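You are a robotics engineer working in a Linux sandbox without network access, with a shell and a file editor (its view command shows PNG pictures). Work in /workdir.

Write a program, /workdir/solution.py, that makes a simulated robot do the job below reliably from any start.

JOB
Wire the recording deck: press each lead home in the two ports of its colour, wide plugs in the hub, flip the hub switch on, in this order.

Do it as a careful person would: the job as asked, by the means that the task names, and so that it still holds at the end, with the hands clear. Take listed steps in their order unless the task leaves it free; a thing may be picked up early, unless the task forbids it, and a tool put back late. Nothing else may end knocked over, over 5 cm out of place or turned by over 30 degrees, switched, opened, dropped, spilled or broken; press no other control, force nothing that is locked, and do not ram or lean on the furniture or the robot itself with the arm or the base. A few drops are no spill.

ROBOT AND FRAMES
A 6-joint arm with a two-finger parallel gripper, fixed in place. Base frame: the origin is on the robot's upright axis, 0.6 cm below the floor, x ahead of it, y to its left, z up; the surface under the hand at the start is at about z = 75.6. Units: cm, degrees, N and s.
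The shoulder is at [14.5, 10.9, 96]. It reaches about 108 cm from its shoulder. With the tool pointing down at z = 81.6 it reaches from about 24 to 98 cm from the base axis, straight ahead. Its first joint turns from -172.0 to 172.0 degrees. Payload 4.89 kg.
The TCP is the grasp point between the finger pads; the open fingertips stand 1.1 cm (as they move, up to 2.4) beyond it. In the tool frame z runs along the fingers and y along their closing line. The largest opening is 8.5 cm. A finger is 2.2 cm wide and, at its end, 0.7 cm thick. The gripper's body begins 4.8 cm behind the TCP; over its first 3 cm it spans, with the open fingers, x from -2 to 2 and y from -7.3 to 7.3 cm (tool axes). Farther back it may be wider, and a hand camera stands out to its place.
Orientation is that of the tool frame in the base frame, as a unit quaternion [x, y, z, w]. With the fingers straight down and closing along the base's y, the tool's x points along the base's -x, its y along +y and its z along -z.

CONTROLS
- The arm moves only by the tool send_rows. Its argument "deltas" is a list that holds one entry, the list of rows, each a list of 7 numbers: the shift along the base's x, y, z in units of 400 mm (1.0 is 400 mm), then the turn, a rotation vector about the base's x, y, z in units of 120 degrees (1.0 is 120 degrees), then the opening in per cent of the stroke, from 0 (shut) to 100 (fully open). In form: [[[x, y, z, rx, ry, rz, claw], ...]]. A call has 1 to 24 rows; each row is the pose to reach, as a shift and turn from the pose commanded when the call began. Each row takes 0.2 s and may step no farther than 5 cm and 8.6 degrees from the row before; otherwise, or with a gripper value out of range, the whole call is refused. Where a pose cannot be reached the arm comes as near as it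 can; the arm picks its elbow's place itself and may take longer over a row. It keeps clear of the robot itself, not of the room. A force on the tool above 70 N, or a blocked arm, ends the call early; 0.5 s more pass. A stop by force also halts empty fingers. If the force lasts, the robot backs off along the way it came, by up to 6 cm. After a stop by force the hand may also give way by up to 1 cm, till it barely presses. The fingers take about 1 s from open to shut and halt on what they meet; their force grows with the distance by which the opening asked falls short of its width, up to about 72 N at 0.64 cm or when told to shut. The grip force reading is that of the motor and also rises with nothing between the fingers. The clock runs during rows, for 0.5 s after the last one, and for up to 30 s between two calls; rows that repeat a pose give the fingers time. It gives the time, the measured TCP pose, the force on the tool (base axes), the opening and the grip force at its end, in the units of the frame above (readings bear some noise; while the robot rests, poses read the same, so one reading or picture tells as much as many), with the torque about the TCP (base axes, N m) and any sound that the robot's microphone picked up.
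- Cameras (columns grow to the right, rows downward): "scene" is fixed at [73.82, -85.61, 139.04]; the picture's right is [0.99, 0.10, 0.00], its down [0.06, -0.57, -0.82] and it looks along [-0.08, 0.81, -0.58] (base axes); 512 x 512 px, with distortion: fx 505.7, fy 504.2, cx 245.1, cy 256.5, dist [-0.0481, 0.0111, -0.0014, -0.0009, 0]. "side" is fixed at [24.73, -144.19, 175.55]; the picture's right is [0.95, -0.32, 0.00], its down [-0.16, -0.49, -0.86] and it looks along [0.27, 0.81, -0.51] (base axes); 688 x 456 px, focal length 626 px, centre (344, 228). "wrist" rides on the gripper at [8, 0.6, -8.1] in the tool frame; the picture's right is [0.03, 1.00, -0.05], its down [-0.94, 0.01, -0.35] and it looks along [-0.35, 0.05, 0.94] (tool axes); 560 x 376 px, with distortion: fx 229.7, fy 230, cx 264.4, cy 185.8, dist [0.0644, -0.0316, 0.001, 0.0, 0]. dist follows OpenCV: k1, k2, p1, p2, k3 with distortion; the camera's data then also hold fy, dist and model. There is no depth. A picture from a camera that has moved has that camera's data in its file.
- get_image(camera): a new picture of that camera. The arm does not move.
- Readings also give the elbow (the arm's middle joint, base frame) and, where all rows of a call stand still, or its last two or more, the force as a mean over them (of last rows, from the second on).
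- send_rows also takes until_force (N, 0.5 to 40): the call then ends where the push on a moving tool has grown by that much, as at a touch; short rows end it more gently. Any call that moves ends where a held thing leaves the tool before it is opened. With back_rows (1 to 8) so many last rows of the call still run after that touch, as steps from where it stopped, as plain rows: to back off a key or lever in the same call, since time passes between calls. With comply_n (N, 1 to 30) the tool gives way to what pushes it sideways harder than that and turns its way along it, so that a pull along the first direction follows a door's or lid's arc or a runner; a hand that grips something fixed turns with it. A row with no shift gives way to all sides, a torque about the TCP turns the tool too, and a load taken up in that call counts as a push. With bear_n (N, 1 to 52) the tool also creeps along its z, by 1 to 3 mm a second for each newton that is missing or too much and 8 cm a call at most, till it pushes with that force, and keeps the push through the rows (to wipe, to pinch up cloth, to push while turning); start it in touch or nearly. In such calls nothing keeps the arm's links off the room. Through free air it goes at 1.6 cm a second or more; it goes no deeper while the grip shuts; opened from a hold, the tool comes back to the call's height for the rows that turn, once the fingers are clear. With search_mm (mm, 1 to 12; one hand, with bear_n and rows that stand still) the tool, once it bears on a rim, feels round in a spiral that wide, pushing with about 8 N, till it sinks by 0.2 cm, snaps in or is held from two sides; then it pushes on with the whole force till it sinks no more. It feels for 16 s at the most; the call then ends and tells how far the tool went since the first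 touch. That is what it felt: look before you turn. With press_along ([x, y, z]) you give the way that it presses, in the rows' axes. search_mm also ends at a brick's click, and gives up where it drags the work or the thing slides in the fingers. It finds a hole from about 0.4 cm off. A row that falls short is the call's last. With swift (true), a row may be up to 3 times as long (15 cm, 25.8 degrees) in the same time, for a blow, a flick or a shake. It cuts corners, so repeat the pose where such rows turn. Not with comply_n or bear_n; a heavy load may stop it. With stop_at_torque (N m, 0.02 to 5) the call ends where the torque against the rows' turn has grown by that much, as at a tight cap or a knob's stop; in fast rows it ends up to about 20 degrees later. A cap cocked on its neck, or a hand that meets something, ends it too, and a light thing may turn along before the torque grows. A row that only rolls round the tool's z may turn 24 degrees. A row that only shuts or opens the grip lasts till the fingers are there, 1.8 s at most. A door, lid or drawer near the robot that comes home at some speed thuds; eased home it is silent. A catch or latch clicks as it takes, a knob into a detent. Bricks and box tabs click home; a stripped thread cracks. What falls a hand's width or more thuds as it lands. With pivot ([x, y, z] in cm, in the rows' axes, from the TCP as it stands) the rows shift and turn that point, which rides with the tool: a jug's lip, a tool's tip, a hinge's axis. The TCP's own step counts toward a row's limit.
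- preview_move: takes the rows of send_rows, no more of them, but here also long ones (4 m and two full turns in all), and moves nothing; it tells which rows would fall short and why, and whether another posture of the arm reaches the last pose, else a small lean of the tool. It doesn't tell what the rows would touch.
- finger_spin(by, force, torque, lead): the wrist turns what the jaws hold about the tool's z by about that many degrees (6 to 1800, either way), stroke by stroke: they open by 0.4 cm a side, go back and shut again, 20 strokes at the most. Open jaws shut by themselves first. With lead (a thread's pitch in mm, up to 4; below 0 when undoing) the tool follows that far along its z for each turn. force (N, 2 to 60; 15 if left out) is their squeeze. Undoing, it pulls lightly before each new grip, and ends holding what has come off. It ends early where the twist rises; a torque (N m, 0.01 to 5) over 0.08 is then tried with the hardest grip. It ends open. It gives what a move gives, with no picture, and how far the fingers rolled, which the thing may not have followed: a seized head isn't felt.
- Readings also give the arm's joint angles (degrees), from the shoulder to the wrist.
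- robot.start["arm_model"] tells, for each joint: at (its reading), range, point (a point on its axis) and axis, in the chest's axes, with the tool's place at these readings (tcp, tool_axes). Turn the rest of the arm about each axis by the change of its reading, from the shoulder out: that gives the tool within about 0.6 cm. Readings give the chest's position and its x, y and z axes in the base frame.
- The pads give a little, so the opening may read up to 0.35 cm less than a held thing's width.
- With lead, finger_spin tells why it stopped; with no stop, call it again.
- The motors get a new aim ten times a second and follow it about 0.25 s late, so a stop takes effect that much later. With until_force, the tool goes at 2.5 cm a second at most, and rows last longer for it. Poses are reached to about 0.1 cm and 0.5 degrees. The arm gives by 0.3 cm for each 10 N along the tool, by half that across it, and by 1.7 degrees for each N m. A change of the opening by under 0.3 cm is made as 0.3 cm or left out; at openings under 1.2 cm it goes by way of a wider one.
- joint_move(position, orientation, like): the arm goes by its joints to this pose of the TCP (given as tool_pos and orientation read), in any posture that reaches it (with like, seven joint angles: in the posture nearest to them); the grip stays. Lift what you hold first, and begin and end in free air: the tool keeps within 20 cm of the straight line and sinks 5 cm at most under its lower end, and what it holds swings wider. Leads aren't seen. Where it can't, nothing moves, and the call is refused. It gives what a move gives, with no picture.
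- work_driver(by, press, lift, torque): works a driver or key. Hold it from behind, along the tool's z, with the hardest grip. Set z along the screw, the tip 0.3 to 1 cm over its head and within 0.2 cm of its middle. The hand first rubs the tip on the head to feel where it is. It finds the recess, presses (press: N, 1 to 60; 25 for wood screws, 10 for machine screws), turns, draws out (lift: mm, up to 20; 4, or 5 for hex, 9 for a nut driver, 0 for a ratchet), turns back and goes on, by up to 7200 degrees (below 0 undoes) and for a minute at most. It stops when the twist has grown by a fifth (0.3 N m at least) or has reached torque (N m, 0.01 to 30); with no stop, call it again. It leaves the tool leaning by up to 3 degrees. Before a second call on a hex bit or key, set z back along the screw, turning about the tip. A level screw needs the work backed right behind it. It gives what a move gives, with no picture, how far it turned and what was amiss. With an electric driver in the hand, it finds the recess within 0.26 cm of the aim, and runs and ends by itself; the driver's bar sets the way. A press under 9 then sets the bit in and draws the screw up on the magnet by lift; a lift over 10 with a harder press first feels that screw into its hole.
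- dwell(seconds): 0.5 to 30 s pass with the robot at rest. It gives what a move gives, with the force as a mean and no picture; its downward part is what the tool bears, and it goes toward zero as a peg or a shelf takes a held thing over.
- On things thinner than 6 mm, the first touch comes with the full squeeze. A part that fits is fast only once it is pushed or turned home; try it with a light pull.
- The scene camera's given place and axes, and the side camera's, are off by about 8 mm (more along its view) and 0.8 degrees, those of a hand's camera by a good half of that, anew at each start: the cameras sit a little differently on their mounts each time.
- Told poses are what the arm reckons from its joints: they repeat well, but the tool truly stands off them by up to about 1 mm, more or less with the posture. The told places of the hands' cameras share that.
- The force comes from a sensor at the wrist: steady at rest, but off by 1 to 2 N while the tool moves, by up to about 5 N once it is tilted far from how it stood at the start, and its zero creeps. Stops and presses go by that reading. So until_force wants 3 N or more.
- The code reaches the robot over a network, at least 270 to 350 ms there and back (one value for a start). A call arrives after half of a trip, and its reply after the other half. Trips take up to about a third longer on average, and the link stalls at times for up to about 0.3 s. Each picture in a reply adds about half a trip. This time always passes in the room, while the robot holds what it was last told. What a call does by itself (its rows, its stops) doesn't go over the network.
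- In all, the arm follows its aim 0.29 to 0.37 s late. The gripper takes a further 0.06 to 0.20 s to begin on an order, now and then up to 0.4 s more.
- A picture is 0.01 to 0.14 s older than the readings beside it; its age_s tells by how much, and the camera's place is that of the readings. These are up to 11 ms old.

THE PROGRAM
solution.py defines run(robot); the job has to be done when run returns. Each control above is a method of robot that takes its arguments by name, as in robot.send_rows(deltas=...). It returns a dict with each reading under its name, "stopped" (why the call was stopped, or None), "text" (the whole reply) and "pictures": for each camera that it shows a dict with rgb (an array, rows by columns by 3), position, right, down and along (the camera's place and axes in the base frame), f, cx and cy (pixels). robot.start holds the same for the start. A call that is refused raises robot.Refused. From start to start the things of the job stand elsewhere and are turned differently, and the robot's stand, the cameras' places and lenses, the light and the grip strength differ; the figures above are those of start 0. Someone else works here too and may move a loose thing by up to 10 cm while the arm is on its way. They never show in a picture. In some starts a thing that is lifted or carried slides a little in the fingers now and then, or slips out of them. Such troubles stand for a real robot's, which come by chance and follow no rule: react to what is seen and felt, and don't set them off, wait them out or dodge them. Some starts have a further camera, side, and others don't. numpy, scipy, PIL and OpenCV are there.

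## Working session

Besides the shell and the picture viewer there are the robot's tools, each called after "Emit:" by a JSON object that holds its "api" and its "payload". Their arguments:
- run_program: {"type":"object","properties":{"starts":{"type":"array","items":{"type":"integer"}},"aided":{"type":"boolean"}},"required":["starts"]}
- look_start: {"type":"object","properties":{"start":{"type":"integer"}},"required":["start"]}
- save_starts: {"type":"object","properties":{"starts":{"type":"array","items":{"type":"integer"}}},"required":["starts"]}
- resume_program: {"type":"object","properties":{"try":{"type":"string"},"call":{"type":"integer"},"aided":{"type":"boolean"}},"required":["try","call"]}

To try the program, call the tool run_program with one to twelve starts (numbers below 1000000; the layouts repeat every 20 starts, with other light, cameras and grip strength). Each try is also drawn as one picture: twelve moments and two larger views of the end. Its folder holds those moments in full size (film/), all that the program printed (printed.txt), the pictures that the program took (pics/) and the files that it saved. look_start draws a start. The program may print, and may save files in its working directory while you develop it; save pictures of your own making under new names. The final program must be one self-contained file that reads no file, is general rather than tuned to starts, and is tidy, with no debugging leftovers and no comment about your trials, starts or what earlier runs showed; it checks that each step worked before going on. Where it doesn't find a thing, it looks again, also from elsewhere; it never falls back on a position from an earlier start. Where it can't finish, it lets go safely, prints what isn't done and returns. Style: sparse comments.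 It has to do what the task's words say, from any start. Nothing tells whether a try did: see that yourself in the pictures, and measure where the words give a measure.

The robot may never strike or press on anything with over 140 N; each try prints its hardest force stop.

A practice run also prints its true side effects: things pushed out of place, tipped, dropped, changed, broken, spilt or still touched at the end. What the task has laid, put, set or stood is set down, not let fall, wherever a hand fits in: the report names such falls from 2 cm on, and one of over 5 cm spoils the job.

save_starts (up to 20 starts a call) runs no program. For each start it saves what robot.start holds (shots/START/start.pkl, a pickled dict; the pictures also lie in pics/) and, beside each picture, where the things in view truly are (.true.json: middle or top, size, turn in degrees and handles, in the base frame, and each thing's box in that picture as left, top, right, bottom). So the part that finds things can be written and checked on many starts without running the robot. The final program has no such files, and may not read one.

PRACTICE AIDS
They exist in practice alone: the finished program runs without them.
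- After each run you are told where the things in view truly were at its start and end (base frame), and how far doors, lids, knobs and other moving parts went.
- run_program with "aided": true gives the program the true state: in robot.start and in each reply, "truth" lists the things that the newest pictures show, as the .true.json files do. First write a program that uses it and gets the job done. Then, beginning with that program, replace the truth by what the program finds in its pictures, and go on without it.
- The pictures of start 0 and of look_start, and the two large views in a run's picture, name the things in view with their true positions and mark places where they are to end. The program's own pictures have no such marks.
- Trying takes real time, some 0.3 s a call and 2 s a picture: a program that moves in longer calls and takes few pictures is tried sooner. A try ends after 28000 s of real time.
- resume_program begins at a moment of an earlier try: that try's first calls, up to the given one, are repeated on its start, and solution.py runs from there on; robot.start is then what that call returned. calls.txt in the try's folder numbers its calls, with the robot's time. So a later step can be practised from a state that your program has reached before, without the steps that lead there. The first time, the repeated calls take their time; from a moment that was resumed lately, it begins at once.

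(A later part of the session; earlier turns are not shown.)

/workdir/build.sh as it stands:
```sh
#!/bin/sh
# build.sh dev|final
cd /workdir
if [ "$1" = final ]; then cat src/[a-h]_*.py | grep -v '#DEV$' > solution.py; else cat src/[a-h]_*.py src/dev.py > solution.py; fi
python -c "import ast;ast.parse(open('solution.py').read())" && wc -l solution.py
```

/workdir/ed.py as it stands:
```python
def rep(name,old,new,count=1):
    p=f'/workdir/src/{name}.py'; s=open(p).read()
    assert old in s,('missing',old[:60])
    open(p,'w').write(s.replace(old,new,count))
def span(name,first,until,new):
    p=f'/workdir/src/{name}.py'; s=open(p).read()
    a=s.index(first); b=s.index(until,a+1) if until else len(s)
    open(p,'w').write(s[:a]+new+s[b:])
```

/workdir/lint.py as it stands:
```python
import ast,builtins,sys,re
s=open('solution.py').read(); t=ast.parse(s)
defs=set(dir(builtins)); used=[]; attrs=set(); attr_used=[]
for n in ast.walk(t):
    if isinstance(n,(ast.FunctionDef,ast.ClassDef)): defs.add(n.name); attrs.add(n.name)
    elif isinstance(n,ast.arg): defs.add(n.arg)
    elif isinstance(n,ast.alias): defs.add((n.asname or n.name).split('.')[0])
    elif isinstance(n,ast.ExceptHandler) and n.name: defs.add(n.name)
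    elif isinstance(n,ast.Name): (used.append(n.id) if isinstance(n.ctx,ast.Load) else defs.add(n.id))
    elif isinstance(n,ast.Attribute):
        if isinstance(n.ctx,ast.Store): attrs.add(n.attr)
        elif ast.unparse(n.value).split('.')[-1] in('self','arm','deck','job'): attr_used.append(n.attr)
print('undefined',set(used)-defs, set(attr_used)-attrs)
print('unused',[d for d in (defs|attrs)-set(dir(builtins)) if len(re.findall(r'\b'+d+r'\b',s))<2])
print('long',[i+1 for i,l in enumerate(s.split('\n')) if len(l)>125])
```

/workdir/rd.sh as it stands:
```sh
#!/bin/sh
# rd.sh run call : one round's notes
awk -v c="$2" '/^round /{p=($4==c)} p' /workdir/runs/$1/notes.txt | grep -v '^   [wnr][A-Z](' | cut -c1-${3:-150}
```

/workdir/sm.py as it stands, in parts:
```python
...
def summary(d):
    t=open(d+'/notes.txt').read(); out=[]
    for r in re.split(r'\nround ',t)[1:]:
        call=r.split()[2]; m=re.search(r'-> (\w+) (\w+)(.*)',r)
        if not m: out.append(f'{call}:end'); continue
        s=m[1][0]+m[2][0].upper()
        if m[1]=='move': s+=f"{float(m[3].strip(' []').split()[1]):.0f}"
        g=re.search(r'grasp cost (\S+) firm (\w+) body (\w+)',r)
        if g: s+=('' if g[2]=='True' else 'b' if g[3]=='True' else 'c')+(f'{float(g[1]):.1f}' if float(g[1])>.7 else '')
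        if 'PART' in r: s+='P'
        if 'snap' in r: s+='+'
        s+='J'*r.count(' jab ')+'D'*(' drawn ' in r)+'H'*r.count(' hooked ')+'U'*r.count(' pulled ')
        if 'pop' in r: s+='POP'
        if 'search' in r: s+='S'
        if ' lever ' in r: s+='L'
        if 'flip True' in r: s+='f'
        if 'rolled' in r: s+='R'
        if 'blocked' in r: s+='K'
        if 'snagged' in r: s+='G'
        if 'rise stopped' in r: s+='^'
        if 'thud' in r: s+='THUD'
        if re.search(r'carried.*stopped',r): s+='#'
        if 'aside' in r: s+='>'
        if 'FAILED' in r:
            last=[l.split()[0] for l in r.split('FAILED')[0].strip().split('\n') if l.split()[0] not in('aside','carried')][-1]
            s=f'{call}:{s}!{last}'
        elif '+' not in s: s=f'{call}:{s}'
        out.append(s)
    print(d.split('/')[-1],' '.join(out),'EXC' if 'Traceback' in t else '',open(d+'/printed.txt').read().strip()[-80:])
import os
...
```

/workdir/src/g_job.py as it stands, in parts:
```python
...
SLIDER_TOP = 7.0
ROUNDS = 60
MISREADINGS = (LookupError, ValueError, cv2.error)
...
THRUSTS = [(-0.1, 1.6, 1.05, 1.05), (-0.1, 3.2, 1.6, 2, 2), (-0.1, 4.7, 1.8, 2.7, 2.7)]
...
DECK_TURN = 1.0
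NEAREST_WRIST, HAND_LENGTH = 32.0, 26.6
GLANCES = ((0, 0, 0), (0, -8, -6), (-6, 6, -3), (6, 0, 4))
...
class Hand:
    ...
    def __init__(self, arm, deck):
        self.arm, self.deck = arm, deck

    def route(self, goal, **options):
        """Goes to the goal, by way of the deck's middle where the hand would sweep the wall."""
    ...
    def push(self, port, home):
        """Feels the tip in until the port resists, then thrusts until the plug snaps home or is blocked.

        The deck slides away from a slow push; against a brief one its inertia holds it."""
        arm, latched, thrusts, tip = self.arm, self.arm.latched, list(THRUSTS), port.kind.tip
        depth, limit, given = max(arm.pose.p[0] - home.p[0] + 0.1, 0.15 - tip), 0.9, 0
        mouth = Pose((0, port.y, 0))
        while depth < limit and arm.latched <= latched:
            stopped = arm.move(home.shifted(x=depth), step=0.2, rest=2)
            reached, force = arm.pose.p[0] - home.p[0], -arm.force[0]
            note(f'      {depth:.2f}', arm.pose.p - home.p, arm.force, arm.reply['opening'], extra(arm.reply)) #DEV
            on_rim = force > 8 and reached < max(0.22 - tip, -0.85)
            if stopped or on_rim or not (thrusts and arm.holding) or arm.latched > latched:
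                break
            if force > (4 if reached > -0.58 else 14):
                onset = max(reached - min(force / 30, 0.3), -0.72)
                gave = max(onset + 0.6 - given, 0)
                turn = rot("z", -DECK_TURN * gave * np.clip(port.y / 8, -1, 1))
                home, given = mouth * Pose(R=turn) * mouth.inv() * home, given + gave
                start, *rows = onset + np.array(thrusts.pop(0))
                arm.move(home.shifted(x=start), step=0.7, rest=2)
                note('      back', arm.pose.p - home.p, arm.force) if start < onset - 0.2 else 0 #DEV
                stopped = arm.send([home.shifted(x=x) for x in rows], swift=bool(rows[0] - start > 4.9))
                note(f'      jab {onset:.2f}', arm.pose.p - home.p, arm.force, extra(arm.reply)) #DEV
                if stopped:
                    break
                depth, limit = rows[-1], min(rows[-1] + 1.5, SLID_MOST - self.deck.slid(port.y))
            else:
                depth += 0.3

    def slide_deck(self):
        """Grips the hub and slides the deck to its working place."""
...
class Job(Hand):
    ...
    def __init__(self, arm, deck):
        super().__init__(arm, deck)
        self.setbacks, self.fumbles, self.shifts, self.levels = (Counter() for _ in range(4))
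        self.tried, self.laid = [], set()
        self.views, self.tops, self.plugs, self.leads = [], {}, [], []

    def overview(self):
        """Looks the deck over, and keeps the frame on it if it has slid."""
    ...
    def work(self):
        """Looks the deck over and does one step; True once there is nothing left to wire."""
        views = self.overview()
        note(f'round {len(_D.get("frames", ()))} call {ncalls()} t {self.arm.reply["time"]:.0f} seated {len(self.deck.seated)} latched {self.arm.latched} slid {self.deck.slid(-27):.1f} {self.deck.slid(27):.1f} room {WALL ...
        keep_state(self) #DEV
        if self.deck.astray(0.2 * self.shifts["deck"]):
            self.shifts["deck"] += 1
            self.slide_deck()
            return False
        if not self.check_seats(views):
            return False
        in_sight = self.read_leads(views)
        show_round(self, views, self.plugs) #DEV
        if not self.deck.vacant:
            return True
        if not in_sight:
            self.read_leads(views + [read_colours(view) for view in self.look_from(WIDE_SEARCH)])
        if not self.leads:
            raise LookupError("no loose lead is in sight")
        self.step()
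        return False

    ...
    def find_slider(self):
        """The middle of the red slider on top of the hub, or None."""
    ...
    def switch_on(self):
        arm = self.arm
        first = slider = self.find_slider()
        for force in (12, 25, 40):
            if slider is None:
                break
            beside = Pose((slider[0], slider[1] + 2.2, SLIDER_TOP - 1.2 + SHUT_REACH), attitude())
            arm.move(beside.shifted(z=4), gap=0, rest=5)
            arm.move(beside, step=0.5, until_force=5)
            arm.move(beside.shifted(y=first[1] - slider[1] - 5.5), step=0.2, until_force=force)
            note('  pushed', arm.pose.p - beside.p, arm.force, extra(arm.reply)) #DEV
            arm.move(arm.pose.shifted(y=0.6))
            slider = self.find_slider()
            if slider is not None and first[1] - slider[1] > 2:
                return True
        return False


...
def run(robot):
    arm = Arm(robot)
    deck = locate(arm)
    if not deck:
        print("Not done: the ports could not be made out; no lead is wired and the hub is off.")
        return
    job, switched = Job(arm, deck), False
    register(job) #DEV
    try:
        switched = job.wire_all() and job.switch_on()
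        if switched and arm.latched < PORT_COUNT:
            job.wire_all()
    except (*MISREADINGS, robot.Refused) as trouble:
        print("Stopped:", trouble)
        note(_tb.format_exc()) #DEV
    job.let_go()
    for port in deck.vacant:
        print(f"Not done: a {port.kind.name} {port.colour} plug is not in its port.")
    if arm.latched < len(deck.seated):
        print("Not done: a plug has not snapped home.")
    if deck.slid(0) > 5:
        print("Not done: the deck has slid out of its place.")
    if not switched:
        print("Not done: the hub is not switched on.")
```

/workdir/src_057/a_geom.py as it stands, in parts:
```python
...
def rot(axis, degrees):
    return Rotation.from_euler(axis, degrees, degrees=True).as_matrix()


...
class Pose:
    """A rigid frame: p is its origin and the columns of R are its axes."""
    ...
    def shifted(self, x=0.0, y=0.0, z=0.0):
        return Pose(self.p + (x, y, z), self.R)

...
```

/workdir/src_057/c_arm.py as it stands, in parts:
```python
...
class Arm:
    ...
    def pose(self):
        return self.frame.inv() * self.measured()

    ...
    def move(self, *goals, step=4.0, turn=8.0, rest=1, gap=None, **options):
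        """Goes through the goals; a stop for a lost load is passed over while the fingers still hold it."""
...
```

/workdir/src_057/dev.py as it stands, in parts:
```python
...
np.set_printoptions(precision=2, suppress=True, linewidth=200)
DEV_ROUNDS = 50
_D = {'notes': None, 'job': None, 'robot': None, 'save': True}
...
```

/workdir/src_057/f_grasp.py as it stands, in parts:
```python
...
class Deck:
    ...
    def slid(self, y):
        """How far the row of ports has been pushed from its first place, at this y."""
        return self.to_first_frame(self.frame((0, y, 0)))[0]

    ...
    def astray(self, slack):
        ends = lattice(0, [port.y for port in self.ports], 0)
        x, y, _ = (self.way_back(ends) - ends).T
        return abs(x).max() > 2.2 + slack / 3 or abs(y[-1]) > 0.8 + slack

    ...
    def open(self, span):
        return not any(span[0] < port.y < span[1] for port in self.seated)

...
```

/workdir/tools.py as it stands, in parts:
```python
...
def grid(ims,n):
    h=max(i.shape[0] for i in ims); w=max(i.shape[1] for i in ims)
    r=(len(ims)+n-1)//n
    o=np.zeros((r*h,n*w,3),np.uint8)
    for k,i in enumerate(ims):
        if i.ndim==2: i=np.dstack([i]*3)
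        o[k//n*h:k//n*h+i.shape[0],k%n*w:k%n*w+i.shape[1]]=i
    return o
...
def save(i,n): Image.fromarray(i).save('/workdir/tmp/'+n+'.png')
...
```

```bash
cd /workdir && python - <<'E'
from tools import *
import glob,re
ims=[]
for s,c in ((52,586),(54,595),(55,566),(50,735),(52,658),(54,667)):
    for kind in ('grasp','held'):
        f=[f for f in sorted(glob.glob(f'runs/057_start{s}/d*_{kind}.jpg')) if int(re.search(r'/d(\d+)',f)[1])>c][0]
        im=np.array(Image.open(f)); cv2.putText(im,f'{s} {c}',(3,14),0,.5,(255,255,255)); ims.append(im)
save(grid(ims,4),'a')
E
```

```text
(no output)
```

View /workdir/tmp/a.png

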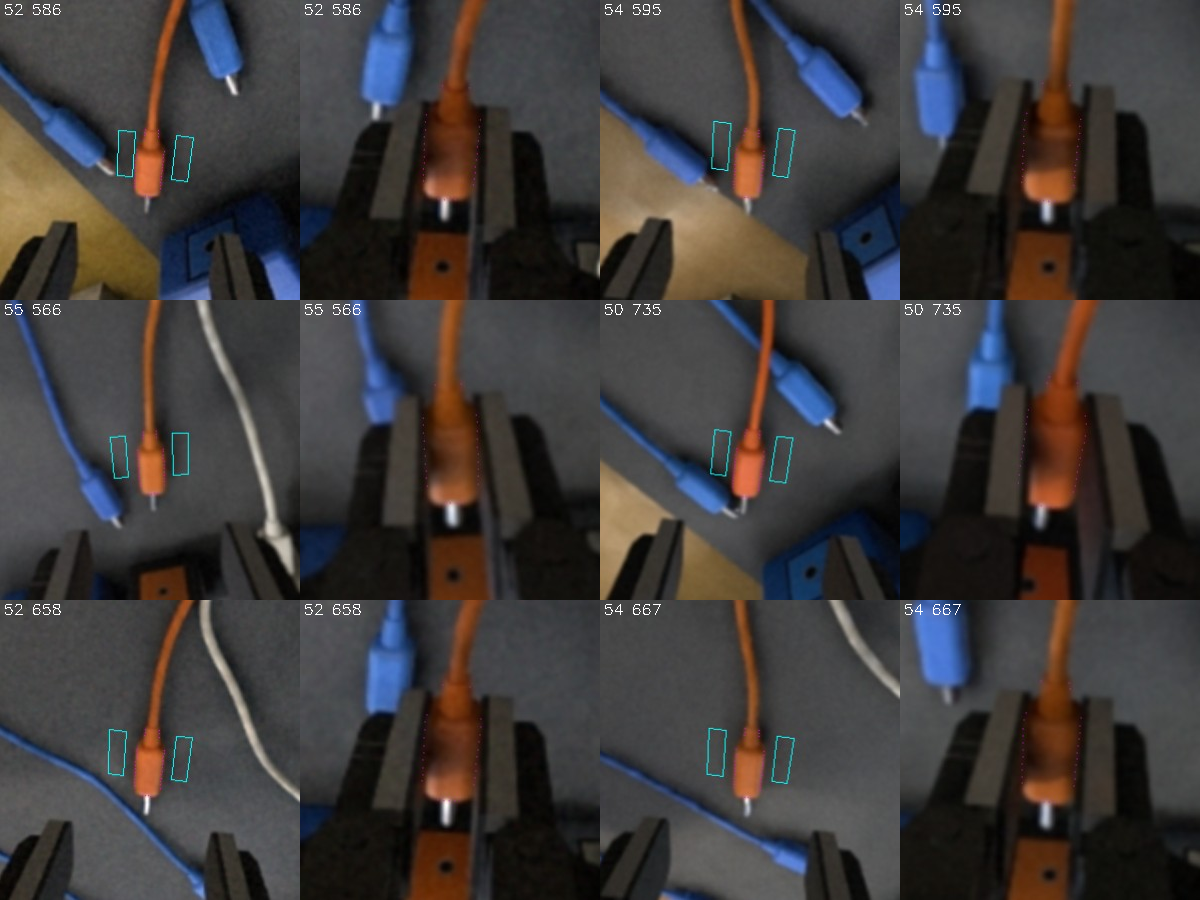

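```bash
cd /workdir && cp src_057/g_job.py src/g_job.py && python - <<'E'
from ed import *
rep('g_job','ROUNDS = 60','ROUNDS = 80')
rep('g_job','''        self.arm, self.deck = arm, deck

''','''        self.arm, self.deck, self.pushes = arm, deck, Counter()

''')
rep('g_job','''        The deck slides away from a slow push; against a brief one its inertia holds it."""
        arm, latched, thrusts, tip = self.arm, self.arm.latched, list(THRUSTS), port.kind.tip
''','''        The deck slides away from a slow push; against a brief one its inertia holds it.
        Every other go at a port leaves the gentlest thrust out."""
        arm, latched, thrusts, tip = self.arm, self.arm.latched, THRUSTS[self.pushes[port] % 2:], port.kind.tip
''')
rep('g_job','''                rows = onset + np.array(thrusts.pop(0))
''','''                self.pushes[port] += len(thrusts) == 2
                rows = onset + np.array(thrusts.pop(0))
''')
rep('g_job','''        self.tried, self.laid = [], set()
''','''        self.tried, self.laid = [], set()
        self.slack, self.just_slid = 0, False
''')
rep('g_job','''        if self.deck.astray(0.2 * self.shifts["deck"]):
            self.shifts["deck"] += 1
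            self.slide_deck()
''','''        astray = self.deck.astray(self.slack)
        self.slack += 0.3 * (astray and self.just_slid)
        self.just_slid = astray
        if astray:
            self.slide_deck()
''')
rep('g_job','for force in (12, 25, 40):','for force in (10, 22, 38):')
rep('g_job','slider[1] - 5.5)','slider[1] - 4.5)')
rep('g_job','''            slider = self.find_slider()
            if slider is not None and first[1] - slider[1] > 2:''','''            self.overview()
            slider = self.find_slider()
            if slider is not None and first[1] - slider[1] > 2.4:''')
rep('g_job','if deck.slid(0) > 5:','if np.linalg.norm(deck.to_first_frame(deck.frame.p)) > 5:')
E
grep -n "def deck_shift" -A40 src/d_ports.py
```

```text
189:def deck_shift(views, places):
190-    """How far the deck has slid from its frame, and how many sightings of its labels agree."""
191-    xs, ys = np.arange(-4.5, 6.1, 0.3), np.arange(-35, 35, 0.1)
192-    faces = [lattice(x, ys, PORT_Z + np.arange(-18, 19) / 10) for x in xs]
193-    likeness = np.float32([sum(np.nan_to_num(label_response(view, face))[:, 16:21].max(1) for view in views)
194-                           for face in faces])
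195-    trials = lattice(np.arange(-4, 5.3, 0.2), np.arange(-5, 5.1, 0.2), np.arange(-0.12, 0.121, 0.006)).reshape(-1, 3)
196-    spots = np.stack([(trials[:, 1:2] + places[:, 1] - ys[0]) / 0.1,
197-                      (trials[:, :1] - trials[:, 2:] * places[:, 1] - xs[0]) / 0.3], -1)
198-    guess = trials[sample(likeness, spots).sum(1).argmax()]
199-
200-    def moved(x):
201-        return Pose((*x[:2], 0), rotvec((0, 0, x[2])))
202-
203-    sights = [(view, place, np.array(sight)) for view in views for place in places
204-              for sight in label_sights(view, moved(guess)(place))]
205-
206-    def residuals(x):
207-        misses = [(view.project(moved(x)(place)) - sight[:2]) @ sight[2:] for view, place, sight in sights]
208-        return np.r_[np.array(misses) / 0.2, (x - guess) / (0.3, 0.3, 0.015)]
209-
210-    x = least_squares(residuals, guess, loss="cauchy", x_scale="jac").x
211-    note('  shift', guess * (1, 1, 27), x * (1, 1, 27), len(sights), (abs(residuals(x)[:-3]) < 2.5).sum()) #DEV
212-    return moved(x), np.sum(abs(residuals(x)[:-3]) < 2.5)
```

```bash
cd /workdir && python - <<'E'
from ed import *
rep('g_job','''                self.pushes[port] += len(thrusts) == 2
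''','')
rep('g_job','''        mouth = Pose((0, port.y, 0))
''','''        mouth = Pose((0, port.y, 0))
        self.pushes[port] += 1
''')
rep('g_job','arm.move(arm.pose.shifted(y=0.6))','arm.move(arm.pose.shifted(y=0.6), arm.pose.shifted(y=0.6, z=8), step=2)')
E
sed -i 's/DEV_ROUNDS = 50/DEV_ROUNDS = 55/' src/dev.py && ./build.sh final && python lint.py; ./build.sh dev && cp -r src src_059
```

```text
1838 solution.py
undefined set() set()
unused ['run', '__mul__', '__call__']
long []
1975 solution.py
```

Emit:
{"api": "run_program", "payload": {"starts": [56,57,58,59,60,61,62,63]}}

```text
start 56: the simulator could not run this start; take another

start 57: the simulator could not run this start; take another

start 58: the simulator could not run this start; take another

start 59: the simulator could not run this start; take another

start 60: the simulator could not run this start; take another

start 61: the simulator could not run this start; take another

start 62: the simulator could not run this start; take another

start 63: the simulator could not run this start; take another
```

```bash
cd /workdir; ls -la runs | tail -12; for d in runs/059*; do echo $d; ls $d | head -5; tail -3 $d/notes.txt 2>/dev/null; done; df -h /workdir /tmp | cat; du -sh runs; free -g; ps aux --sort=-%mem | head -5
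```

```text
drwxr-xr-x   4 agent agent 4096 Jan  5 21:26 057_start53
drwxr-xr-x   4 agent agent 4096 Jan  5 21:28 057_start54
drwxr-xr-x   4 agent agent 4096 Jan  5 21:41 057_start55
drwxr-xr-x   4 agent agent 4096 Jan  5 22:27 058_start49
drwxr-xr-x   4 agent agent 4096 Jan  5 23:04 059_start56
drwxr-xr-x   4 agent agent 4096 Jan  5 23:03 059_start57
drwxr-xr-x   4 agent agent 4096 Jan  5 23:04 059_start58
drwxr-xr-x   4 agent agent 4096 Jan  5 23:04 059_start59
drwxr-xr-x   4 agent agent 4096 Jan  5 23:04 059_start60
drwxr-xr-x   4 agent agent 4096 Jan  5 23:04 059_start61
drwxr-xr-x   4 agent agent 4096 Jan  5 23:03 059_start62
drwxr-xr-x   4 agent agent 4096 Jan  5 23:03 059_start63
runs/059_start56
cal.pkl
d0068_round.jpg
d0070_grasp.jpg
d0098_round.jpg
d0100_grasp.jpg
  plan 0.0 B[-30,-21]1
   round [ -5.89 -22.12   0.55] -3 score 0.83 grasp 0.2 cost 0.4
  -> round blue to -1.7
runs/059_start57
cal.pkl
d0068_round.jpg
d0070_grasp.jpg
d0099_round.jpg
d0101_grasp.jpg
  -> slide deck -7.4 [4.34 2.45 0.56] [-2.44  0.16  0.  ]
   shut 6.6 86.7 
   drawn [-2.3  -0.28 -0.07] [22.71 -4.83 -1.57] 6.6 
runs/059_start58
cal.pkl
d0137_round.jpg
d0139_grasp.jpg
d0169_round.jpg
d0171_grasp.jpg
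      -0.45 [-0.68 -0.02 -0.03] [-6.67  0.14  0.28] 1.19 
      -0.15 [-0.45 -0.02 -0.  ] [-13.64   0.32   1.5 ] 1.19 
      jab -0.72 [ 0.07  0.01 -0.03] [-11.13  -0.28   1.3 ] ['heard: snap']
runs/059_start59
cal.pkl
d0068_round.jpg
d0070_grasp.jpg
d0098_round.jpg
d0100_grasp.jpg
   shut 1.2 23.0 
   carried [ 0.1   0.58 -0.16] 1.2 
   held [ 0.02 -0.    0.  ] pitch 0.1 score 0.55 kept 0.55 
runs/059_start60
cal.pkl
d0068_round.jpg
d0070_grasp.jpg
d0100_round.jpg
d0102_grasp.jpg
   grasp cost 0.00 firm True body True gap 2.24 [-0.45  0.    0.22] skew -0 lean 8 z 0.55 
   landed [-0.01  0.03  0.04] 
   shut 1.21 29.3 
runs/059_start61
cal.pkl
d0068_round.jpg
d0070_grasp.jpg
d0099_round.jpg
d0101_grasp.jpg
   seat green 14.5 [-0.22 -0.04 -0.03] 0.66 [0.99 0.99 0.98]
  slider [ 3.46 -4.72  6.8 ] [257]
  pushed [-0.03 -3.4   0.04] [ 0.29  1.55 -0.6 ] ['heard: click', 'stopped in row 22: the force on the tool changed by as much ']
runs/059_start62
cal.pkl
d0068_round.jpg
d0070_grasp.jpg
d0099_round.jpg
d0101_grasp.jpg
   shut 0.21 36.6 
   eased 0.21 36.3 
   up 0.21 [-0.23 -1.15 -0.4 ] flip False 
runs/059_start63
cal.pkl
d0068_round.jpg
d0070_grasp.jpg
d0099_round.jpg
d0101_grasp.jpg
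   aside [ -8.   -18.75] 1
   carried [0.27 0.42 0.32] 1.19 
   FAILED
Filesystem      Size  Used Avail Use% Mounted on
/dev/vda        252G   14G   68G  17% /
/dev/vda        252G   14G   68G  17% /
12G	runs
               total        used        free      shared  buff/cache   available
Mem:               3           0           3           0           0           3
Swap:              0           0           0
USER       PID %CPU %MEM    VSZ   RSS TTY      STAT START   TIME COMMAND
root         1  0.3  0.3  67488 15304 ?        S<Ll Jan04   8:58 /process_api --firecracker-init --addr 0.0.0.0:2024 --max-ws-buffer-size 32768 --block-local-connections --log-vsock-port 5002 --control-vsock-port 5001 --listen-vsock-port 2024 --tcp-readiness-only --auth-required
agent    11739  0.0  0.1   7112  4200 ?        R    05:20   0:00 ps aux --sort=-%mem
agent      450  0.0  0.0   6252  3756 ?        Ss   Jan04   0:01 bash /dev/fd/3
```

```bash
cd /workdir && for d in runs/059*; do [ -f $d/printed.txt ] || echo "no printed $d"; done; sed -i "s#open(d+'/printed.txt').read().strip()\[-80:\]#(open(d+'/printed.txt').read().strip()[-80:] if os.path.exists(d+'/printed.txt') else 'CUT')#" sm.py; python sm.py 059
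```

```text
059_start56 45:sDD 68:mG26f 98:mB-26 130:mO-26 161:mW-15 193:mR-4f 223:mG12 nG+J wG+J 322:mY23f wY+J nY+J nR+J wR+J wW+J nW+J 553:rOb2.3> rO+J 615:rOb2.4> rO+J rB+J 712:rB  
059_start57 45:sDD 68:mG24f 99:mB-26 132:mO-26 165:mW-16 197:mG11 nG+J wG+J 298:mY23f wY+J nY+J 396:mR-3f nR+J wR+J wW+J nW+J 561:rOb2.5> rO+J rO+JJJ 667:sDD  
059_start58 45:sDD 68:sDD 91:sDD 114:sDD 137:mG26 169:mB-26 201:mO-26 233:mW-16 266:mG12 298:mG12f nG+J wGP+J 398:mY15f nY+J wY+J 495:mR-2Hf nR+J wR+J wW+J nW+J 660:rOc3.2> rO+J  
059_start59 45:sDD 68:mG26f 98:mB-26 130:mO-26 161:mW-15 193:mG12 nG+J wG+J 292:mY23f wY+J nY+J 389:mR-2f nR+JJ 455:sDD wR+J wW+J 546:nWb2.3> nW+J 607:rOb2.3> rO+J 670:rOb2.7> 697:rO  
059_start60 45:sDD 68:mG22 100:mB-26 132:mO-26 164:mW-14f 193:mG12f wG+J nG0.9P+J 293:mY16f wY+J nY+J 390:mR-0f wR+J nRP+J 491:tW 518:mW-8 550:mW-12f nW+J wW+J 648:rOb2.6> 675:rO  
059_start61 45:sDD 68:mG22f 99:mB-26 132:mO-26 165:mW-14 wG+J nG0.9+J 265:mY21f wY+J nY+J 363:mR6f wW+J nW+J 463:rOb2.1> rO+J rO+J rB+J rBP+J wR+J nR+J 700:end  
059_start62 45:sDD 68:mG26f 99:mB-26 132:mO-26 165:mW-14 198:mW-22 230:mG12f 260:mG8f nG+J wG+J 356:mY22f wY+J nY+J 454:mR-2f nR+J wR+J wW+J nW+J 619:tO!landed 640:mO-22  
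059_start63 45:sDD 68:mG26f 99:mB-26 132:mO-26 165:mW-15 198:mG12 nG+J wG+J 312:mY21f wY+J nY+J 411:mR-2f nR+J wR+J wW+J nW+J 577:rOb2.3> rO+J 640:rOJJJU>!pulled  
```

```bash
cd /workdir && sed -n 1,40p runs/059_start58/notes.txt | cut -c1-200; ./rd.sh 059_start63 640 200; ./rd.sh 059_start62 619; grep -A22 "round orange to -20" runs/059_start57/notes.txt | tail -24 | cut -c1-150
```

```text
  adjust [0.01 0.02 0.02] [1 4 4 6 4 4 4 4 6 2 4 2] 0 0.025 0.0
  adjust [ 0.06 -0.12 -0.25] [ 5  7  6 14 10  6 10 10 14  4 10  4] 0 0.028 0.04
  adjust [ 0.06 -0.12 -0.24] [ 5  6  6 14 10  6 10 12 14  4 10  4] 0 0.027 0.04
  adjust [ 0.06 -0.12 -0.24] [ 5  6  8 14 10  6 10 12 14  4 10  4] 0 0.026 0.04
frame [ 77.83 -10.59  76.09] -10.1 [ 7.63 -0.37 -8.03] b-27.21 o-20.49 w-14.51 w-8.50 o-5.10 b-1.70 r1.70 y5.10 g8.50 g14.50 y21.00 r27.50
  shift [0. 0. 0.] [0. 0. 0.] 19 19
round 0 call 45 t 71 seated 0 latched 0 slid 0.0 0.0 room -0.0
  -> slide deck 4.0 [0. 0. 0.] [-0.  -1.6 -0. ]
   shut 6.6 34.9 
   drawn [-0.01 -0.36 -0.04] [-1.18 31.25  1.36] 6.6 
   drawn [ 0.   -1.68 -0.1 ] [-1.45 30.55  0.02] 6.6 
   drawn [-0.02 -1.76 -0.07] [-0.32 27.22 -0.11] 6.6 
  shift [0.  1.8 0. ] [0.01 1.81 0.01] 18 18
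round 1 call 68 t 116 seated 0 latched 0 slid 0.0 -0.0 room 0.0
  -> slide deck 3.9 [ 0.   -0.01 -0.02] [ 0.01 -1.6  -0.  ]
   shut 6.6 34.5 
   drawn [-0.   -0.39 -0.03] [ 2.71 31.24  1.01] 6.6 
   drawn [ 0.02 -1.61 -0.07] [ 2.29 31.34  0.  ] 6.6 
   drawn [ 0.02 -1.67 -0.07] [ 2.79 29.61 -0.05] 6.6 
  shift [0.  1.6 0. ] [-0.    1.74 -0.04] 21 21
round 2 call 91 t 161 seated 0 latched 0 slid -0.0 0.0 room 0.0
  -> slide deck 4.1 [-0.01  0.01  0.03] [-0.01 -1.6  -0.  ]
   shut 6.6 34.6 
   drawn [-0.03 -0.31 -0.06] [-0.71 29.97  0.79] 6.6 
   drawn [-0.03 -1.66 -0.07] [-1.44 30.77  0.13] 6.6 
   drawn [-0.01 -1.78 -0.07] [-0.88 26.7  -0.1 ] 6.6 
  shift [0.  1.8 0. ] [-0.01  1.82 -0.07] 20 20
round 3 call 114 t 206 seated 0 latched 0 slid -0.0 0.0 room 0.0
  -> slide deck 4.1 [-0.02  0.    0.02] [ 0.   -1.57  0.  ]
   shut 6.6 34.8 
   drawn [-0.   -0.27 -0.01] [ 3.25 30.74  0.52] 6.6 
   drawn [-0.01 -1.58 -0.06] [ 1.9  31.14  0.34] 6.6 
   drawn [-0.01 -1.65 -0.07] [ 1.75 28.37  0.22] 6.6 
  shift [0.  1.6 0. ] [ 0.01  1.57 -0.03] 20 20
round 4 call 137 t 254 seated 0 latched 0 slid -0.1 0.0 room 0.2
  plan 6.3 B[9,18]2>-27 G[-28,-20]2>5 O[-20,-11]2>-27 R[-9,-2]2 W[3,11]2>-16 Y[22,26]2
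  -> move green [-25.5  26. ]
   pinch 1.4 [-28.5 -27.1] [-26.36 -24.21   0.  ] -65 25
   landed [-0.04 -0.04 -0.  ] ['stopped in row 2: the force on the tool changed by as much a']
   shut 0.26 34.5 
round 18 call 640 t 1388 seated 9 latched 9 slid -0.4 0.6 room 1.7
   seat red 27.5 [-0.15 -0.06 -0.01] 0.74 [0.99 0.99 0.87]
  plan 1.3 B[-31,-22]2 O[-29,-6]1
   round [ -4.16 -27.58   0.55] -38 score 0.88 grasp 0.0 cost 0.1
  -> round orange to -20.5
   close [ 0.03 -0.01  0.  ] -1 0.84
   grasp cost 0.00 firm True body True gap 2.24 [-0.45  0.    0.22] skew -0 lean 8 z 0.55 
   landed [ 0.   -0.03  0.04] 
   shut 1.19 66.7 
   carried [-0.2   0.6   0.28] 1.19 
   held [0.08 0.02 0.  ] pitch -0.0 score 0.48 kept 0.46 
      -1.35 [-1.33  0.02 -0.02] [0.1  0.98 0.22] 1.19 
      -1.05 [-1.02  0.   -0.01] [-0.47  1.08  0.63] 1.19 
      -0.75 [-0.78  0.02  0.05] [-4.02 -0.48  1.6 ] 1.19 
      -0.45 [-0.56  0.01  0.08] [-5.45 -0.49  2.53] 1.19 
      jab -0.72 [0.37 0.03 0.05] [0.06 0.92 0.9 ] 
      0.33 [0.38 0.04 0.05] [-0.04  0.8   0.21] 1.19 
      0.63 [0.38 0.04 0.06] [-8.2   0.65  3.36] 1.19 
      jab 0.10 [2.15 0.11 0.02] [1.31 3.2  0.5 ] 
      2.10 [2.15 0.11 0.02] [1.09 3.16 0.12] 1.19 
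      2.40 [2.21 0.1  0.04] [-6.12  2.86  1.48] 1.19 
      jab 2.01 [4.68 0.07 0.06] [-2.56  0.82  1.4 ] 
      4.71 [4.68 0.07 0.06] [-2.85  0.91  1.41] 1.19 
   pulled [-1.76 -0.01 -0.  ] [0.18 0.72 0.17] 
   aside [ -8.   -18.75] 1
   carried [0.27 0.42 0.32] 1.19 
   FAILED
round 18 call 619 t 1337 seated 8 latched 8 slid -0.2 0.3 room 1.3
   seat red 1.7 [ 0.17 -0.01  0.03] 0.63 [0.99 0.99 0.99]
   seat green 8.5 [ 0.19 -0.03 -0.05] 0.64 [0.99 0.99 0.99]
   seat red 27.5 [ 0.34  0.02 -0.04] 0.6 [0.99 0.99 0.5 ]
   seat yellow 21.0 [ 0.24 -0.04  0.01] 0.65 [0.99 0.99 0.99]
  plan 1.6 B[-30,-22]1 O[-32,-20]1
   round [ -4.01 -20.86   0.55] -4 score 0.91 grasp 3.3 cost 3.7
  -> tug orange
   pinch 2.0 [-10.  -21.1] [ -7.79 -20.73   0.  ] -81 9
   landed [ 0.02 -0.02  1.07] ['stopped in row 3: the force on the tool changed by as much a']
   FAILED
  shift [0. 0. 0.] [0. 0. 0.] 40 22
  -> round orange to -20.5
   close [ 0.06 -0.03 -0.  ] 0 0.85
   grasp cost 0.23 firm True body True gap 1.94 [-0.8   0.15  0.22] skew 0 lean 8 z 0.55 
   landed [-0.02  0.01  0.18] 
   shut 1.2 86.8 
   carried [ 0.28  0.05 -0.2 ] 1.2 
   held [ 0.02 -0.02  0.  ] pitch -0.2 score 0.55 kept 0.54 
      -1.35 [-1.37  0.03 -0.07] [-0.02  0.3  -0.31] 1.2 
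      -1.05 [-1.15  0.02 -0.03] [-4.5   0.41  0.68] 1.2 
      -0.75 [-0.86 -0.02  0.03] [-4.88 -0.6   1.87] 1.2 
      -0.45 [-0.6  -0.04  0.07] [-6.98  0.04  2.14] 1.2 
      -0.15 [-0.52 -0.03  0.07] [-15.14  -0.72   3.04] 1.2 
      jab -0.72 [ 0.15  0.   -0.01] [-7.12 -2.11  1.7 ] 
      0.33 [ 0.15  0.   -0.01] [-7.24 -2.02  1.71] 1.2 
      jab -0.09 [ 1.89  0.05 -0.11] [-0.98 -0.33 -3.8 ] 
      1.91 [ 1.89  0.05 -0.11] [-1.62 -0.   -4.05] 1.2 
      2.21 [ 1.91  0.05 -0.09] [-11.49   0.42  -2.14] 1.2 
      jab 1.61 [ 4.38 -0.02 -0.14] [ 3.03 -1.19 -6.5 ] ['heard: snap']
  shift [ 2.6  -0.2   2.11] [ 2.59 -0.09  2.2 ] 16 9
round 19 call 667 t 1454 seated 10 latched 10 slid 4.3 0.6 room 1.7
  -> slide deck -7.4 [4.34 2.45 0.56] [-2.44  0.16  0.  ]
   shut 6.6 86.7 
   drawn [-2.3  -0.28 -0.07] [22.71 -4.83 -1.57] 6.6 
```

```bash
cd /workdir && cat > t25.py <<'E'
import glob,re,sys,numpy as np
np.set_printoptions(precision=2,suppress=True,linewidth=200,sign=' ',floatmode='fixed')
rows=[]
for d in sorted(sum((glob.glob(f'runs/{k}*') for k in sys.argv[2:]),[])):
    t=open(d+'/notes.txt').read()
    for r in re.split(r'\nround ',t)[1:]:
        m=re.search(r'-> (\w+) (\w+) to (\S+)',r)
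        if not m or 'jab' not in r or 'search' in r: continue
        P=[(float(a),np.array(b.split(),float),np.array(c.split(),float)) for a,b,c in re.findall(r'\n      (-?\d\S*) \[(.*?)\] \[(.*?)\]',r.split('jab')[0])]
        h=re.search(r'held \[(.*?)\] pitch (\S+)',r); l=re.search(r'landed \[(.*?)\]',r); g=re.search(r'gap \S+.*? \[([^\]]*?)\] skew',r)
        pl=re.search(rf'   {m[1]} \[(.*?)\] (\S+)',r)
        rows.append((round(float(m[3])),r.count('jab'),int('snap' in r),d[5:8]+d[-2:],r.split()[2],P[0][1][1:],P[-1][1][1:],(P[-1][2]-P[0][2]),np.array(l[1].split(),float),g[1],re.search(r'shut (\S+ \S+)',r)[1],pl[1],pl[2]))
for y in sorted({r[0] for r in rows}):
    R=[r for r in rows if r[0]==y]
    print(y,len(R),sum(r[1]==1 for r in R),'first',np.mean([r[5] for r in R],0),'last',np.mean([r[6] for r in R],0),'F',np.mean([r[7] for r in R],0))
for y in map(int,sys.argv[1].split(',')):
    for r in sorted(rows,key=lambda r:r[1]):
        if r[0]==y: print(*r)
E
python t25.py -20,-5 057 059
```

```text
-27 14 5 first [-0.00  0.02] last [-0.03 -0.03] F [-6.57 -0.22  0.22]
-20 16 7 first [-0.00  0.00] last [-0.03  0.02] F [-8.86 -0.99  1.50]
-14 16 14 first [ 0.01 -0.02] last [-0.01 -0.01] F [-5.90  0.13  0.84]
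-8 16 14 first [-0.00 -0.01] last [-0.02 -0.02] F [-7.59 -0.37  1.10]
-5 13 13 first [ 0.01  0.02] last [-0.02 -0.03] F [-7.49 -1.42 -0.16]
-2 10 8 first [-0.01  0.01] last [-0.03 -0.05] F [-6.89 -1.29  0.48]
2 16 14 first [ 0.00 -0.02] last [-0.01 -0.01] F [-7.97 -0.53  1.03]
5 16 15 first [ 0.00 -0.02] last [-0.01 -0.01] F [-8.04 -0.72  1.32]
8 16 15 first [-0.01 -0.01] last [-0.02  0.00] F [-8.11 -0.61  1.83]
14 16 15 first [-0.01 -0.03] last [-0.00 -0.03] F [-5.13 -0.49  0.40]
21 16 14 first [-0.00 -0.03] last [ 0.01 -0.02] F [-5.39 -0.56  0.79]
27 1 1 first [-0.07 -0.07] last [-0.01 -0.03] F [-4.35 -0.22 -1.00]
28 15 10 first [-0.00 -0.03] last [ 0.01 -0.03] F [-5.27 -0.47  0.34]
-20 1 1 05748 601 [-0.00 -0.04] [-0.05 -0.04] [-9.40 -0.66  1.47] [ 0.00  0.05  0.06] -0.45  0.    0.22 1.2 54.0  -4.46 -27.45   0.55 -33
-20 1 1 05752 658 [ 0.01  0.05] [-0.02 -0.02] [-8.45 -1.87  2.12] [ 0.05  0.05 -0.02] -0.45 -0.    0.22 1.19 83.6 -15.32 -19.     0.55 -50
-20 1 1 05753 627 [-0.00  0.04] [-0.04 -0.04] [-4.67 -0.98 -0.34] [-0.05 -0.03  0.03] -0.45 -0.    0.22 1.2 65.0  -7.95 -20.95   0.55 -8
-20 1 1 05754 667 [-0.02  0.02] [-0.02  0.00] [-9.09 -2.26  2.03] [ 0.03 -0.02  0.01] -0.45  0.    0.22 1.2 58.7 -12.97 -20.37   0.55 -63
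-20 1 1 05956 642 [-0.05 -0.03] [-0.05  0.02] [-11.11  -0.91   1.61] [ 0.01  0.06  0.03] -0.45  0.    0.22 1.19 30.1  -7.95 -18.73   0.55 -16
-20 1 1 05958 688 [-0.06 -0.00] [-0.02 -0.00] [-13.24  -0.04   1.55] [-0.03 -0.04  0.01] -0.45 -0.    0.22 1.19 34.6  -3.62 -26.54   0.55 -3
-20 1 1 05961 526 [ 0.01 -0.00] [-0.01  0.01] [-4.09 -0.47  0.46] [ 0.02  0.10 -0.05] -0.8   0.05  0.22 1.2 63.3  -5.46 -27.81   0.55 -41
-20 2 1 05751 765 [-0.01  0.01] [-0.01 -0.01] [-8.69  0.49  1.00] [ 0.04  0.01 -0.04] -0.45 -0.    0.22 1.19 55.5  -7.28 -17.63   0.55 -32
-20 3 0 05749 634 [-0.05  0.08] [-0.07  0.04] [-5.47 -2.03 -0.92] [ 0.00  0.04  0.07] -0.45  0.    0.22 1.2 50.9  -7.77 -17.89   0.55 -17
-20 3 0 05749 706 [ 0.05  0.01] [-0.07 -0.02] [-7.23 -2.00  0.04] [ 0.08  0.04 -0.05] -0.45 -0.    0.22 1.2 50.6 -16.14 -13.23   0.55 -58
-20 3 0 05750 735 [ 0.06  0.02] [-0.03  0.04] [-11.80  -1.24   1.83] [ 0.00 -0.03  0.02] -0.45  0.1   0.22 1.2 28.7  -5.15 -26.29   0.55 -49
-20 3 0 05752 586 [-0.02 -0.03] [-0.04  0.03] [-8.98 -1.52  1.05] [-0.03  0.01  0.35] -0.45  0.2   0.22 1.19 83.9  -4.13 -27.89   0.55 -40
-20 3 0 05754 595 [ 0.02 -0.05] [-0.02  0.02] [-5.32 -0.47  2.60] [ 0.07  0.05  0.01] -0.8   0.1   0.22 1.2 58.5  -5.38 -29.13   0.55 -52
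-20 3 0 05755 566 [-0.04  0.01] [-0.04  0.06] [-13.58   0.61   3.77] [ 0.00  0.05  0.01] -0.45  0.    0.22 1.2 45.4  -6.48 -19.38   0.55 -12
-20 3 1 05957 624 [ 0.03 -0.07] [-0.03  0.07] [-15.12  -1.02   3.35] [-0.02  0.01  0.18] -0.8   0.15  0.22 1.2 86.8  -4.85 -28.34   0.55 -36
-20 3 0 05963 640 [ 0.02 -0.02] [ 0.01  0.08] [-5.55 -1.47  2.31] [ 0.00 -0.03  0.04] -0.45  0.    0.22 1.19 66.7  -4.16 -27.58   0.55 -38
-5 1 1 05748 566 [ 0.01  0.03] [-0.03 -0.05] [-3.30 -1.53 -2.78] [ 0.04  0.01  0.03] -0.45 -0.    0.22 1.2 55.2  -4.44 -28.12   0.55 2
-5 1 1 05749 572 [-0.02  0.06] [-0.03 -0.03] [-4.54 -2.28  0.13] [ 0.05 -0.01  0.37] -0.15  0.15  0.22 1.2 51.0  -8.18 -31.04   0.55 2
-5 1 1 05750 699 [-0.01  0.09] [-0.02 -0.00] [-9.25 -2.81 -0.16] [-0.00 -0.04  0.01] -0.45 -0.    0.22 1.2 28.7  -5.07 -27.09   0.55 -19
-5 1 1 05751 702 [-0.02  0.03] [ 0.02 -0.03] [-9.41  0.93  0.19] [ 0.03 -0.02  0.01] -0.45 -0.    0.22 1.19 56.0  -8.46 -34.64  -0.65 -13
-5 1 1 05752 550 [ 0.00 -0.00] [-0.03 -0.01] [-5.64 -1.86  0.71] [-0.05  0.04 -0.00] -0.45  0.    0.22 1.19 83.7  -4.2  -28.2    0.55 -21
-5 1 1 05753 564 [-0.00  0.02] [-0.03 -0.05] [-6.23 -1.13 -1.72] [-0.03 -0.01  0.34] -0.45 -0.    0.22 1.2 64.7  -5.28 -30.67   0.55 18
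-5 1 1 05754 559 [-0.03  0.02] [-0.05 -0.06] [-6.78 -0.47 -0.77] [-0.04 -0.00  0.08] -0.45 -0.    0.22 1.2 58.6  -5.03 -30.     0.55 -16
-5 1 1 05755 499 [ 0.03  0.00] [ 0.00  0.00] [-11.42  -1.27  -0.34] [-0.01  0.07 -0.00] -0.45 -0.    0.22 1.2 46.0  -3.39 -25.59   0.55 -1
-5 1 1 05956 580 [-0.01  0.02] [-0.08 -0.03] [-5.66 -1.64  1.73] [-0.02  0.06  0.01] -0.45 -0.    0.22 1.19 30.3  -5.53 -32.85  -0.65 -2
-5 1 1 05957 588 [ 0.06  0.04] [-0.01 -0.02] [-10.23  -1.18   0.14] [-0.03  0.00  0.04] -0.45 -0.    0.22 1.2 86.7  -4.49 -29.18   0.55 4
-5 1 1 05959 634 [ 0.05 -0.00] [ 0.02 -0.01] [-9.46 -1.10  1.16] [ 0.01  0.00  0.01] -0.45 -0.    0.22 1.2 22.2  -4.62 -30.24   0.77 -2
-5 1 1 05961 490 [ 0.05 -0.03] [-0.02 -0.07] [-8.32 -2.30  0.12] [-0.03 -0.05 -0.00] -0.45 -0.    0.22 1.2 62.8  -5.37 -28.58   0.55 -5
-5 1 1 05963 604 [ 0.01 -0.01] [-0.02  0.01] [-7.11 -1.83 -0.55] [-0.02 -0.01 -0.02] -0.45 -0.    0.22 1.19 66.6  -4.01 -28.29   0.55 -3
```

```bash
cd /workdir && python - <<'E'
from ed import *
rep('g_job','''NEAREST_WRIST, HAND_LENGTH''','''# The wrist yields to a thrust and dips the plug's tip by about this many degrees.
THRUST_DIP = 1.0
NEAREST_WRIST, HAND_LENGTH''')
rep('g_job','''                rows = onset + np.array(thrusts.pop(0))
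                arm.move(home.shifted(x=onset - 0.1), step=0.7, rest=2)
''','''                home, dip = Pose(home.p, rot("y", -dip) @ home.R), 0
                rows = onset + np.array(thrusts.pop(0))
                arm.move(home.shifted(x=onset - 0.1), step=0.7, rest=2)
''')
rep('g_job','''        mouth = Pose((0, port.y, 0))
''','''        mouth, dip = Pose((0, port.y, 0)), THRUST_DIP
''')
E
./build.sh dev && rm -rf src_060 && cp -r src src_060 && for d in runs/0[0-3]*; do rm -rf $d/pics; done
```

```text
1978 solution.py
```

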